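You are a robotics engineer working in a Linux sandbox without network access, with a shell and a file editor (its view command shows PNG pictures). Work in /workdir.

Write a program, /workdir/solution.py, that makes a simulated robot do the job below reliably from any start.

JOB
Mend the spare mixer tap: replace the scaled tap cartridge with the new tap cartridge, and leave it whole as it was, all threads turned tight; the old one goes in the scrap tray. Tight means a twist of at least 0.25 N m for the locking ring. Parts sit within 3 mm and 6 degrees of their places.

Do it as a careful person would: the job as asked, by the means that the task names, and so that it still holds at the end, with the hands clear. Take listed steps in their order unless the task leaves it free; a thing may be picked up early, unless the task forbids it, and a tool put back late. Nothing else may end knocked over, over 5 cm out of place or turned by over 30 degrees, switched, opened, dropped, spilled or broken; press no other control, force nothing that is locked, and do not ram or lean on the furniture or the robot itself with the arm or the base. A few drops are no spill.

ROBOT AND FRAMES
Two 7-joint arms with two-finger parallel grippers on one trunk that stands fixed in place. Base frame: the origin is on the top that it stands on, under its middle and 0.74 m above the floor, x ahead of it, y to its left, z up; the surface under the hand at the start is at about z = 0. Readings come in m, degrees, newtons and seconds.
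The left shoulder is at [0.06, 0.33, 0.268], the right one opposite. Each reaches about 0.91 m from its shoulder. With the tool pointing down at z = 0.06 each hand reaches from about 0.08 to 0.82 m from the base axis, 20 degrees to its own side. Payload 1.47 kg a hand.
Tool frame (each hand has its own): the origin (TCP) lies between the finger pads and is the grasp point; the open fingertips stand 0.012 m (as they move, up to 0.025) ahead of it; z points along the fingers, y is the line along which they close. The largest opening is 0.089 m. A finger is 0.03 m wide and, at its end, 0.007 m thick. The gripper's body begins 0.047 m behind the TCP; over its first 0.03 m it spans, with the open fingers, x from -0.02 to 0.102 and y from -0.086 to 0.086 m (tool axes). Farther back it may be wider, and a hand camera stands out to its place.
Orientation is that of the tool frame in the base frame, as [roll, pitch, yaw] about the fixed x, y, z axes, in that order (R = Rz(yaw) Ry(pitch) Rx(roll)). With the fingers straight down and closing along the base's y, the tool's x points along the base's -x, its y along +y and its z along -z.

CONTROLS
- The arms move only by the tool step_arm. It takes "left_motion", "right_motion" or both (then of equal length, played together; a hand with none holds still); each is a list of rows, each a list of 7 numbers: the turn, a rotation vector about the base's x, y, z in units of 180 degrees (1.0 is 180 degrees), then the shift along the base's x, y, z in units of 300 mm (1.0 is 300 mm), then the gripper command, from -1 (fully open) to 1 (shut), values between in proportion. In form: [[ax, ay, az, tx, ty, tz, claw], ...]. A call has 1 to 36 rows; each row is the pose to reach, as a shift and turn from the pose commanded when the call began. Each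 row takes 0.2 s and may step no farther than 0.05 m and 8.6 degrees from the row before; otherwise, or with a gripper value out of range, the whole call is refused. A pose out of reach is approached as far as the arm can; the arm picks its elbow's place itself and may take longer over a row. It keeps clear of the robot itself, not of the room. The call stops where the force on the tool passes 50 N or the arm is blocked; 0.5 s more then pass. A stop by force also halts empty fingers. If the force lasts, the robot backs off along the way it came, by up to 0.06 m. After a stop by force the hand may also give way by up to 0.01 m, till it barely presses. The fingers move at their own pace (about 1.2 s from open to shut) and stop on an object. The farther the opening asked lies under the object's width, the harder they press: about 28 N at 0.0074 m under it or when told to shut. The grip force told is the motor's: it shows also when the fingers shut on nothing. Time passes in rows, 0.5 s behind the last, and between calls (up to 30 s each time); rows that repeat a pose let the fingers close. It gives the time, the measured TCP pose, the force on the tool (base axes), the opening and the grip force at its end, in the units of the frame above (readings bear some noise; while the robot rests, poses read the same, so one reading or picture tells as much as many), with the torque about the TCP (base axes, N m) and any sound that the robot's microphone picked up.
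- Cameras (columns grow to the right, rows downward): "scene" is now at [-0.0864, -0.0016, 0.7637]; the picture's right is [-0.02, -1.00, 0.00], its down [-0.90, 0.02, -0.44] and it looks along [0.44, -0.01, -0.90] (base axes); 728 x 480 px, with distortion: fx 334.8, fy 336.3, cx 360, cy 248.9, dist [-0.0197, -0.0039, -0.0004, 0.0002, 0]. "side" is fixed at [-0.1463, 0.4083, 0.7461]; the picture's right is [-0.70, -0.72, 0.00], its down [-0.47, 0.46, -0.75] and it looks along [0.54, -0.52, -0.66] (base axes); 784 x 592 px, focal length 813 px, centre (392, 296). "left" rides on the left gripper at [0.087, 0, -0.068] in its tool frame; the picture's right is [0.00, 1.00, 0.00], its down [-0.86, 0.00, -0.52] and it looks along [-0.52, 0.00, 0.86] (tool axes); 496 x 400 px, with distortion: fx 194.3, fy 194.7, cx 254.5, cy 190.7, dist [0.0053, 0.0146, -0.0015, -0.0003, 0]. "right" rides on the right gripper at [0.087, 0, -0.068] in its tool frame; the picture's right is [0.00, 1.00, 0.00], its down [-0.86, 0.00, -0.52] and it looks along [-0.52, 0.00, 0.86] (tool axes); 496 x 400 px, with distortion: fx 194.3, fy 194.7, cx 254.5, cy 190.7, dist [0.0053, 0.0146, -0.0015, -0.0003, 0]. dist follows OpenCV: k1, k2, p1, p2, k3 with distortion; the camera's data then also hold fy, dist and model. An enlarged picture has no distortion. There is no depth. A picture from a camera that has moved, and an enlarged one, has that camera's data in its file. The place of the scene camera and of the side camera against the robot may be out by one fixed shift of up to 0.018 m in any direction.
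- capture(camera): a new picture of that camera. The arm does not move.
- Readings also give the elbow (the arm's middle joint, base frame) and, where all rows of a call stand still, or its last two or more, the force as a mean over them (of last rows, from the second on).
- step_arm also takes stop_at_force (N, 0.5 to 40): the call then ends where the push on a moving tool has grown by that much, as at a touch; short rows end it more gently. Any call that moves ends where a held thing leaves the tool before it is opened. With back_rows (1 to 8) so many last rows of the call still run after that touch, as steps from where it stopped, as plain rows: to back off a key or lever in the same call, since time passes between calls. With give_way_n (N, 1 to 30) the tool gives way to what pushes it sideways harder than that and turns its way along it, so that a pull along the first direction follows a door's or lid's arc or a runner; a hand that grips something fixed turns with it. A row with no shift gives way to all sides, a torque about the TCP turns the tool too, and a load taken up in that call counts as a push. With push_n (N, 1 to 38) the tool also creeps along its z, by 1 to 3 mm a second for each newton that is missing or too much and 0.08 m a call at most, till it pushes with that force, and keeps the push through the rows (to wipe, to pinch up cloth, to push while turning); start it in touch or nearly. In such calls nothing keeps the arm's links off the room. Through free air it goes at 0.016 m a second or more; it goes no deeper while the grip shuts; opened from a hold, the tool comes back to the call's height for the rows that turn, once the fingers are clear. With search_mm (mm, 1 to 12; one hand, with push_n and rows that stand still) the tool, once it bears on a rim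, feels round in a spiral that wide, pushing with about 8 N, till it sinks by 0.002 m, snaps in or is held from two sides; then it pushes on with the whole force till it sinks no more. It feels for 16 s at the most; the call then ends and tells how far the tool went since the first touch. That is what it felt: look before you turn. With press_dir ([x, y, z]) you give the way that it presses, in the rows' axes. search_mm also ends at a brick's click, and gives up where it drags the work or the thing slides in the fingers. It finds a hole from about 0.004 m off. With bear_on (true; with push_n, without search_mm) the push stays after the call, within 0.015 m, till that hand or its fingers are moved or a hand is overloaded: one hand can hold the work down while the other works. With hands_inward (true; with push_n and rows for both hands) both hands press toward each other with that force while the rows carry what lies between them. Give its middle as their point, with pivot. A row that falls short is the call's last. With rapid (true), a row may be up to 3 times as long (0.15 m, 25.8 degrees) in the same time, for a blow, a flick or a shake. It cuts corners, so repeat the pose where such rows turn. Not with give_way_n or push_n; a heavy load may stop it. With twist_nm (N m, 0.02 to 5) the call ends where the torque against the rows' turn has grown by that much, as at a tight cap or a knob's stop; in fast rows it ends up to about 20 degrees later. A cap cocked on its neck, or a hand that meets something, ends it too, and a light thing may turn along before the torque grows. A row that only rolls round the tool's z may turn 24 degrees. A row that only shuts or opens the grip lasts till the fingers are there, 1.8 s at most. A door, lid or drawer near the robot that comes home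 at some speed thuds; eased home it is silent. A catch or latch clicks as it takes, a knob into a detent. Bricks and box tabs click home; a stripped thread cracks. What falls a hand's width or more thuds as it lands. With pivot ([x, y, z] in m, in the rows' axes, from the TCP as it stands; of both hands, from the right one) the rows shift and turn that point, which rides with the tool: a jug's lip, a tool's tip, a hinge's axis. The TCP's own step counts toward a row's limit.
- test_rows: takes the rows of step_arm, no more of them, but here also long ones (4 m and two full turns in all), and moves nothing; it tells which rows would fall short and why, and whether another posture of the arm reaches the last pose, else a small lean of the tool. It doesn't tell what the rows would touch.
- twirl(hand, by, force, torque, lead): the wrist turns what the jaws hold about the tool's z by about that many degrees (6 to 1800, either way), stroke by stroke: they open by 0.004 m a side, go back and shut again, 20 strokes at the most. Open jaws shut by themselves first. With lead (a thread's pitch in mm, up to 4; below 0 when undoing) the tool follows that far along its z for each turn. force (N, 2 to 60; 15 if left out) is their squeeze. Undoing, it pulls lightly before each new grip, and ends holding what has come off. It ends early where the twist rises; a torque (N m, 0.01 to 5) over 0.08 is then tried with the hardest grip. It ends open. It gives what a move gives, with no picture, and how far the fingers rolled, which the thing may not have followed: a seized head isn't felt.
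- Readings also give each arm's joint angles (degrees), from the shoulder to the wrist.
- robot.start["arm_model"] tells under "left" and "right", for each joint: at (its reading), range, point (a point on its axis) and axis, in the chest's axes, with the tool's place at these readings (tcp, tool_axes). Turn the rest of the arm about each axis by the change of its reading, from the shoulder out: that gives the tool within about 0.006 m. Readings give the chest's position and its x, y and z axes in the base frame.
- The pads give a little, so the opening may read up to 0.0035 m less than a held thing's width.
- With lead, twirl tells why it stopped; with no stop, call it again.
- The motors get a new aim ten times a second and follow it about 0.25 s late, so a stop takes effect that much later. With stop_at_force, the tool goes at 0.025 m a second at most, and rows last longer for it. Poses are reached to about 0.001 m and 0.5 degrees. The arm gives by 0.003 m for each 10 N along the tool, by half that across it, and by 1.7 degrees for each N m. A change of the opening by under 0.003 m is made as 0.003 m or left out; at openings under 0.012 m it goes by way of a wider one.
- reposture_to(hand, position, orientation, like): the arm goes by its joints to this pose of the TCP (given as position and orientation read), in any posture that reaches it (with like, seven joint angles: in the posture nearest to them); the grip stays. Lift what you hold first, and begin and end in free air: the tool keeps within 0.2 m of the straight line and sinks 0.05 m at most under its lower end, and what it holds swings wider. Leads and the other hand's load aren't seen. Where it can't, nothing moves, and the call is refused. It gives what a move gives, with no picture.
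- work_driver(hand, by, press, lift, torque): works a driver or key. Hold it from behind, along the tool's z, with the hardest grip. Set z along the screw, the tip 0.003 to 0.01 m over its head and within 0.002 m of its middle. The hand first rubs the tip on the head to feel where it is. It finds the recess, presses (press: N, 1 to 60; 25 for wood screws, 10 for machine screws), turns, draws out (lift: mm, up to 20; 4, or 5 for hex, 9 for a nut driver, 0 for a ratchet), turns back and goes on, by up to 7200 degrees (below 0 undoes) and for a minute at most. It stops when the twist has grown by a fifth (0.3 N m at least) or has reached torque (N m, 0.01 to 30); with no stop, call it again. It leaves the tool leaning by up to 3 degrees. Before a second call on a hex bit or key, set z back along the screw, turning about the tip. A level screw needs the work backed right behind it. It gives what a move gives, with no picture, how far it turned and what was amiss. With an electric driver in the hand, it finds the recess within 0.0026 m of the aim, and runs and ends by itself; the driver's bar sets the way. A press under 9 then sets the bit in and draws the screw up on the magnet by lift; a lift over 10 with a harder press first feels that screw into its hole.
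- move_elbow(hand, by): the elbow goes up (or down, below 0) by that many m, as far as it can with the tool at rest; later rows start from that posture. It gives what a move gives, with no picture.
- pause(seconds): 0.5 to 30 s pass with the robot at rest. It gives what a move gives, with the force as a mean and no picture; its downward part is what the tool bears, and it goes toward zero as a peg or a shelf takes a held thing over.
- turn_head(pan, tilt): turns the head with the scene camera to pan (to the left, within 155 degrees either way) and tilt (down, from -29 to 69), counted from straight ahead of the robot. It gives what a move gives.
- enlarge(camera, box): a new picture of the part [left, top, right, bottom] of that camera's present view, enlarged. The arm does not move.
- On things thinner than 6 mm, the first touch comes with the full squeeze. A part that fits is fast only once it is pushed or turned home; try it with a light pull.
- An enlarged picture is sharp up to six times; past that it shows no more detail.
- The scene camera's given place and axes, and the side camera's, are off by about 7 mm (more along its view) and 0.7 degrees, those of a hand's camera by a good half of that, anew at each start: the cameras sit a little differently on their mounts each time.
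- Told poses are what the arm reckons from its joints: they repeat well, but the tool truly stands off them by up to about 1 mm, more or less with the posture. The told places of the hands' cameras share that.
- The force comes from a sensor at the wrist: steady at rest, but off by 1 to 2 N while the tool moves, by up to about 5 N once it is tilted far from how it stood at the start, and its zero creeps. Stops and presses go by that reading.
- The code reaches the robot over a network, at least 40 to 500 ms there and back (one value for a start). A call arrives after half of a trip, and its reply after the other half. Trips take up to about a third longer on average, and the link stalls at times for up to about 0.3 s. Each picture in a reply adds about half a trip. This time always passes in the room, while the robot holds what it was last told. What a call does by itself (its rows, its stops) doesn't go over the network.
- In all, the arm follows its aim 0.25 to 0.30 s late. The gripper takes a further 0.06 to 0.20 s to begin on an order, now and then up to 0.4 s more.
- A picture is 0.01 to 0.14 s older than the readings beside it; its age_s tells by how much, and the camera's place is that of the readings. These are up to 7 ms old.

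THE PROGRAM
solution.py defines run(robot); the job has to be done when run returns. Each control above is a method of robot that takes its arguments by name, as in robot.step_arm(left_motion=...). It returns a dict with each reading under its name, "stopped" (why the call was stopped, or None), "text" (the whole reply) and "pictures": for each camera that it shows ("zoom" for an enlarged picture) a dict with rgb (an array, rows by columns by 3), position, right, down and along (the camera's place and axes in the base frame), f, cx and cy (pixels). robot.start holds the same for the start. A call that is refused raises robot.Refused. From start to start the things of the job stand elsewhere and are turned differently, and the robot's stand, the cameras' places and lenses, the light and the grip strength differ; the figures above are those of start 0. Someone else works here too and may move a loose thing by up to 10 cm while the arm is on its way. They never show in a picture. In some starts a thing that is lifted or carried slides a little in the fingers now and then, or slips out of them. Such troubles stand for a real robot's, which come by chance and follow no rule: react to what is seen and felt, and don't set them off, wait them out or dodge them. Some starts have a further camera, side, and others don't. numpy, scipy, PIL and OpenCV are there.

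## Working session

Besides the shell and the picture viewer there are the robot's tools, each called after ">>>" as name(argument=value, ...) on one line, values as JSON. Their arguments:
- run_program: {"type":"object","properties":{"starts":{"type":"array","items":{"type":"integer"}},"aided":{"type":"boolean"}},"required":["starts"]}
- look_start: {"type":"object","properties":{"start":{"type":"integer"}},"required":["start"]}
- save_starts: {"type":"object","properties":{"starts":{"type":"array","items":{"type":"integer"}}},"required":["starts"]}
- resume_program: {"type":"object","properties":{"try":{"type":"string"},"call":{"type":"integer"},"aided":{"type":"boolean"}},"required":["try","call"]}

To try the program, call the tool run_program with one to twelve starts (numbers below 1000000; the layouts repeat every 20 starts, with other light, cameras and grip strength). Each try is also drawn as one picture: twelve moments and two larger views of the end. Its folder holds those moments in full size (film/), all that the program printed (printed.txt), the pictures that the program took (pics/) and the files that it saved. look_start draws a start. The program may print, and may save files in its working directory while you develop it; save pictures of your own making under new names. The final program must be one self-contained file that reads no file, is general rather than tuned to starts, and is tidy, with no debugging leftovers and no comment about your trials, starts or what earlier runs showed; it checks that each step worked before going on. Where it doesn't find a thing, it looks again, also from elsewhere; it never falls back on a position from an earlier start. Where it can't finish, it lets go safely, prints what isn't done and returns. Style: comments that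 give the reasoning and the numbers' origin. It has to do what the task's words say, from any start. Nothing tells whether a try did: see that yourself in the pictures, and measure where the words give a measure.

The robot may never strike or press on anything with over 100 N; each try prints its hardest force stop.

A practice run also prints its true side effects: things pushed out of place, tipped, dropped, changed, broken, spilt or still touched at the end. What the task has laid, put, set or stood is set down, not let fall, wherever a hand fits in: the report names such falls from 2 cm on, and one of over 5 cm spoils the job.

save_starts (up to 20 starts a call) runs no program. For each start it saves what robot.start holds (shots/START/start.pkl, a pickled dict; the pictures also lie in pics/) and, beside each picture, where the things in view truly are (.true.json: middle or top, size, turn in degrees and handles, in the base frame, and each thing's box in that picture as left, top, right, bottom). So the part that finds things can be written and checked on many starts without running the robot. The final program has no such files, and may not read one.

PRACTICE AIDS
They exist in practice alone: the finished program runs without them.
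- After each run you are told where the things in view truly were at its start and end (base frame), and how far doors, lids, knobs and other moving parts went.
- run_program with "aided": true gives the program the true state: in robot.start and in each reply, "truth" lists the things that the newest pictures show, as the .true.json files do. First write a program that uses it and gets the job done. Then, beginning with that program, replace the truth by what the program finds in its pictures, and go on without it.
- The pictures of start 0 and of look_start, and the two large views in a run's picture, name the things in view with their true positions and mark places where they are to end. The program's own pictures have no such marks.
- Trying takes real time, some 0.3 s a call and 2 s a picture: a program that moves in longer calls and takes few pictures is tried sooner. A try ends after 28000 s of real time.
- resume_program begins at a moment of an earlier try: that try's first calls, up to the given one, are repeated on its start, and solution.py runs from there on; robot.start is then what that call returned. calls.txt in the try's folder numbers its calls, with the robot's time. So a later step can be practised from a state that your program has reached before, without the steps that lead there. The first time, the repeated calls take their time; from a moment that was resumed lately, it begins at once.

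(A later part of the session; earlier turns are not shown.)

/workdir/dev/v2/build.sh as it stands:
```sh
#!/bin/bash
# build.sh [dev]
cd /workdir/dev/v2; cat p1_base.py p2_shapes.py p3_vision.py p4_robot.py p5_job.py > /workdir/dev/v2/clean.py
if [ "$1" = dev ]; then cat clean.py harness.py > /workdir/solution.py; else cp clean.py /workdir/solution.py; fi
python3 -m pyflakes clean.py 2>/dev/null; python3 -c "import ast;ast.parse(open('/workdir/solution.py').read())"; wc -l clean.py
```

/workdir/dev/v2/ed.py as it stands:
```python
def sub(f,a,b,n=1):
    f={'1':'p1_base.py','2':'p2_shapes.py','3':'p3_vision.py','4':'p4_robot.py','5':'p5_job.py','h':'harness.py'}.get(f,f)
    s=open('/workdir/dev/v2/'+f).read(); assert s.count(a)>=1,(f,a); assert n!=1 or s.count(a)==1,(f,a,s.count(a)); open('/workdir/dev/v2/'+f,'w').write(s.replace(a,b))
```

```bash
cd /workdir; dev/v2/build.sh; cp -r dev/v2 dev/v3; sed -i 's#dev/v2#dev/v3#g' dev/v3/build.sh dev/v3/ed.py dev/v3/t.py; cat dev/v3/t.py; cat dev/mont.py; nproc; python3 -c "import numpy,scipy,cv2,sys;print(numpy.__version__,scipy.__version__,cv2.__version__,sys.version)"
for s in 20 36 38; do echo == $s; grep -n -A14 -m1 'left the fingers' runs/023_start$s/log.txt | grep -v '^\S* *\. ' | cut -c1-150 | head -8; ls runs/023_start$s | grep raw.*png | tail -40 | tr '\n' ' '; done; ls runs/023_start20 | grep -v -E '^(raw|v[0-9])'
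```

```text
1480 clean.py
import sys,time; sys.path.insert(0,'/workdir/dev')
import data,pickle,os
for p in ('p1_base','p2_shapes','p3_vision'): exec(open(f'/workdir/dev/v3/{p}.py').read())
NAME={'handle':'tap handle','dome':'dome cover','ring':'locking ring','old':'scaled tap cartridge','new':'new tap cartridge','tap':'spare mixer tap','green':'parts tray','red':'scrap tray','leaflet':'leaflet'}
if os.path.exists('/tmp/cal.pkl'): CAL=pickle.load(open('/tmp/cal.pkl','rb'))
else:
    CAL={r:data.calib(data.shots(r))[0] for r in data.RUNS}; pickle.dump(CAL,open('/tmp/cal.pkl','wb'))
GOOD=data.RUNS
def view(c,run):
    im=data.img(c); x=CAL[run] if im.shape[1]<600 else np.zeros(6); o,A=data.cam(c,x); p=dict(c,rgb=im)
    if 'dist' in c:
        K=np.array([[c['f'],0,c['cx']],[0,c['fy'],c['cy']],[0,0,1]]); K2=K.copy(); K2[1,1]=c['f']
        p['rgb']=cv2.undistort(im,K,np.array(c['dist']),None,K2)
    U,_,Vt=np.linalg.svd(A)
    return View('left',p['rgb'],c['f'],(c['cx'],c['cy']),Pose(U@Vt,np.array(o)),[(hand_shape(c['gap'],False),Pose(c['rot'],c['pos']))] if im.shape[1]<600 else [])
def true(c,n):
    t=c['truth'][NAME[n]]; p=at(t['centre'],t['foot_top_z'][0]); y=t['yaw']
    if n=='handle': p=p-0.0335*heading(y)
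    if n=='tap': p=p-0.0297*heading(y)
    if n=='leaflet': p=p-0.0965*heading(y+90)
    return upright(p,y)
def draw(v,shape,pose,im=None,col=(0,255,0),k=1):
    if im is None: im=cv2.resize(v.rgb[:,:,::-1].astype(np.uint8),None,fx=k,fy=k,interpolation=cv2.INTER_CUBIC)
    eye=pose.inverse()(v.camera.pos); P,T,W=shape.outline(eye); ok=v.shows(pose(P),[(shape,pose)])
    for q in v.pixels(pose(P[ok])):
        if np.abs(q).max()<5000: cv2.circle(im,tuple(int(a) for a in ((q+0.5)*k-0.5)*16),16,col,-1,cv2.LINE_AA,4)
    return im
SH={'handle':handle_shape(),'dome':dome_shape(),'ring':ring_shape(),'old':cartridge_shape('scale','scale'),'new':cartridge_shape('blue','grey')}
SEAT={'handle':0.166,'dome':0.134,'ring':0.137,'old':0.112,'new':0.112}
def tap(parts):
    s=body_shape()
    for n in parts: s.add(SH[n],SEAT[n])
    return s
from mont import mont
import cv2,numpy as np,sys,glob
def mont(fs,out,cols=3,w=500,h=None):
    ims=[cv2.imread(f) if isinstance(f,str) else f for f in fs]
    h=h or int(max(i.shape[0]*w/i.shape[1] for i in ims))
    cells=[]
    for f,i in zip(fs,ims):
        k=min(w/i.shape[1],h/i.shape[0]); i=cv2.resize(i,None,fx=k,fy=k,interpolation=cv2.INTER_AREA if k<1 else cv2.INTER_CUBIC)
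        o=np.zeros((h,w,3),np.uint8); o[:i.shape[0],:i.shape[1]]=i[:h,:w]
        if isinstance(f,str): cv2.putText(o,'/'.join(f.split('/')[-3::2])[:-4],(3,14),0,0.45,(0,255,255),1)
        cells.append(o)
    while len(cells)%cols: cells.append(np.zeros_like(cells[0]))
    cv2.imwrite(out,np.vstack([np.hstack(cells[i:i+cols]) for i in range(0,len(cells),cols)]))
if __name__=='__main__':
    mont(sys.argv[3:],'/workdir/pics/a.png',int(sys.argv[1]),int(sys.argv[2]))
2
2.3.5 1.16.1 4.12.0 3.13.15 (main, Aug  5 2026, 12:25:43) [GCC 15.3.0]
== 20
338:    !! Mishap: the new cartridge left the fingers | at (339.3,222.5,151.9|-14.7,0.2) gap 0.0
339-215 regroup(new cartridge)
344-  219 find_loose(new cartridge,[0.339, 0.222, 0.152])
345-    219 seek([Shape],[[3]],[0.339, 0.222, 0.152],[new cartridge],0.35)
348-      ~ v0223 search <(364.0,276.3,4.0|0.0,0.0) s=0.22> 2nd 0.17 0.4s
349-      ~ v0224 refine <(364.6,278.2,4.0|0.0,0.0) s=0.16>
350-      ~ v0225 refine <(354.3,254.2,4.0|0.0,0.0) s=0.10>
351-      ~ v0226 refine <(457.8,211.9,0.0|0.0,0.0) s=0.10>
raw0193.png raw0198.png raw0201.png raw0206.png raw0210.png raw0223.png raw0224.png raw0225.png raw0226.png raw0231.png raw0232.png raw0233.png raw0234.png raw0238.png raw0239.png raw0240.png raw0241.png raw0244.png raw0245.png raw0246.png raw0247.png raw0249.png raw0250.png raw0251.png raw0252.png raw0256.png raw0257.png raw0262.png raw0263.png raw0264.png raw0269.png raw0270.png raw0271.png raw0276.png raw0277.png raw0278.png raw0283.png raw0284.png raw0289.png raw0290.png == 36
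112:  !! Mishap: the tap handle left the fingers | at (329.3,84.7,249.5|95.1,0.3) gap 0.0
113-71 regroup(tap handle)
117-  74 find_tap()
118-    74 seek([Shape,Shape],[9],[0.329, 0.085, 0.0],[tap],0.25)
122-      ~ v0079 search <(329.2,84.1,0.0|-85.3,0.0) s=0.58> 2nd 0.15 2.8s
123-      ~ v0079 search <(319.0,75.7,0.0|-108.4,0.0) s=0.20> 2nd 0.10 3.6s
124-      ~ v0080 refine <(329.2,84.2,0.0|-86.6,0.0) s=0.60>
125-      -> (329.2,84.2,0.0|-86.6,0.0)
raw0090.png raw0091.png raw0096.png raw0097.png raw0098.png raw0099.png raw0103.png raw0104.png raw0105.png raw0106.png raw0115.png raw0116.png raw0117.png raw0118.png raw0122.png raw0123.png raw0127.png raw0128.png raw0129.png raw0130.png raw0135.png raw0136.png raw0137.png raw0138.png raw0143.png raw0144.png raw0145.png raw0146.png raw0151.png raw0152.png raw0153.png raw0154.png raw0159.png raw0160.png raw0161.png raw0162.png raw0167.png raw0168.png raw0169.png raw0170.png == 38
514:    !! Mishap: the dome cover left the fingers | at (509.5,278.8,200.4|-15.3,0.1) gap 0.0177
515-348 regroup(dome cover)
520-  352 find_loose(dome cover,[0.51, 0.279, 0.2])
521-    352 seek([Shape],[[3]],[0.51, 0.279, 0.2],[dome cover],0.35)
524-      ~ v0356 search <(542.5,120.1,0.0|0.0,0.0) s=0.37> 2nd 0.30 0.3s
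525-      ~ v0357 refine <(542.3,119.8,0.0|0.0,0.0) s=0.20>
526-      ~ v0358 refine <(538.2,341.1,0.0|0.0,0.0) s=0.45>
527-      -> (538.2,341.1,0.0|0.0,0.0)
raw0081.png raw0096.png raw0101.png raw0104.png raw0109.png raw0145.png raw0150.png raw0153.png raw0158.png raw0195.png raw0196.png raw0201.png raw0204.png raw0209.png raw0213.png raw0222.png raw0224.png raw0268.png raw0272.png raw0279.png raw0281.png raw0294.png raw0338.png raw0342.png raw0356.png raw0357.png raw0358.png raw0362.png raw0369.png raw0370.png raw0374.png raw0381.png raw0382.png raw0386.png raw0393.png raw0394.png raw0398.png raw0405.png raw0406.png raw0410.png calls.txt
film
film.png
log.txt
pics
printed.txt
solution.py
```

```bash
cd /workdir; wc -l solution.py; ls dev/v3; grep -n '~ v' runs/023_start36/log.txt | sed -n 14,30p | cut -c1-120; grep -n '~ v' runs/023_start20/log.txt | tail -48 | head -14 | cut -c1-120; python3 dev/mont.py 3 480 runs/023_start20/raw0223.png runs/023_start20/raw0225.png runs/023_start20/raw0198.png runs/023_start36/raw0096.png runs/023_start38/raw0358.png runs/023_start38/raw0362.png
```

```text
1480 solution.py
build.sh
clean.py
ed.py
harness.py
p1_base.py
p2_shapes.py
p3_vision.py
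p4_robot.py
p5_job.py
rep.sh
t.py
51:  ~ v0035 search <(326.6,83.4,158.4|-83.6,0.0) s=0.71> 2nd 0.30 0.3s
54:  ~ v0040 search <(330.7,81.5,158.1|-84.9,0.0) s=0.79> 2nd 0.31 0.3s
57:  ~ v0021 search <None s=0.00> 2nd 0.00 0.0s
58:  ~ v0036 search <None s=0.00> 2nd 0.00 0.0s
59:  ~ v0041 search <None s=0.00> 2nd 0.00 0.0s
60:  ~ v0021 search <(357.0,299.7,0.0|8.5,0.0) s=0.75> 2nd 0.00 0.1s
61:  ~ v0036 search <(356.8,300.7,0.0|8.6,0.0) s=0.79> 2nd 0.00 0.1s
62:  ~ v0041 search <(362.2,261.0,0.0|9.4,0.0) s=0.25> 2nd 0.05 0.1s
63:  ~ v0021 search <(351.0,-218.1,0.0|79.6,0.0) s=0.81> 2nd 0.76 0.1s
64:  ~ v0036 search <(351.9,-218.4,0.0|79.1,0.0) s=0.74> 2nd 0.65 0.1s
65:  ~ v0041 search <(350.7,-220.7,0.0|79.1,0.0) s=0.92> 2nd 0.71 0.1s
66:  ~ v0021 search <(421.4,254.8,4.0|0.0,0.0) s=0.52> 2nd 0.00 0.1s
67:  ~ v0036 search <(419.4,256.0,4.0|0.0,0.0) s=0.60> 2nd 0.00 0.1s
68:  ~ v0041 search <(420.3,254.5,4.0|0.0,0.0) s=0.66> 2nd 0.21 0.1s
76:      ~ v0048 refine <(329.8,83.4,0.0|-85.1,0.0) s=0.74>
88:        ~ v0055 search <(329.5,85.0,0.0|-85.1,0.0) s=0.80> 2nd 0.38 0.4s
90:      ~ v0055 search <(329.5,85.0,165.9|-85.1,0.0) s=0.88> 2nd 0.00 0.6s
186:        ~ v0109 search <(245.1,86.0,0.0|-89.8,0.0) s=0.56> 2nd 0.08 0.3s
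188:      ~ v0109 search <(245.1,86.0,137.0|-89.8,0.0) s=0.64> 2nd 0.26 0.1s
229:      ~ v0145 search <(245.5,86.5,226.2|150.2,0.6) s=0.71> 2nd 0.00 0.2s
238:      ~ v0150 search <(560.1,349.5,0.5|90.1,0.6) s=0.65> 2nd 0.00 0.2s
244:      ~ v0153 search <(559.6,349.3,0.0|90.0,0.0) s=0.66> 2nd 0.10 0.2s
256:        ~ v0158 search <(245.0,85.8,0.0|-89.8,0.0) s=0.62> 2nd 0.12 0.2s
258:      ~ v0158 search <(245.0,85.8,111.7|-89.8,0.0) s=0.56> 2nd 0.11 0.2s
296:    ~ v0192 search <(277.3,-182.9,0.0|2.6,0.0) s=0.85> 2nd 0.00 0.1s
300:      ~ v0193 search <(276.3,-184.5,184.8|-66.7,0.7) s=0.51> 2nd 0.00 0.2s
309:      ~ v0198 search <(278.0,-184.4,4.3|-149.9,0.3) s=0.51> 2nd 0.00 0.2s
315:      ~ v0201 search <(278.3,-184.3,4.0|-150.0,0.0) s=0.64> 2nd 0.09 0.2s
321:    ~ v0206 search <(279.2,-182.9,0.0|2.7,0.0) s=0.86> 2nd 0.00 0.1s
330:      ~ v0210 search <(339.2,222.5,4.0|0.0,0.0) s=0.74> 2nd 0.11 0.2s
348:      ~ v0223 search <(364.0,276.3,4.0|0.0,0.0) s=0.22> 2nd 0.17 0.4s
```

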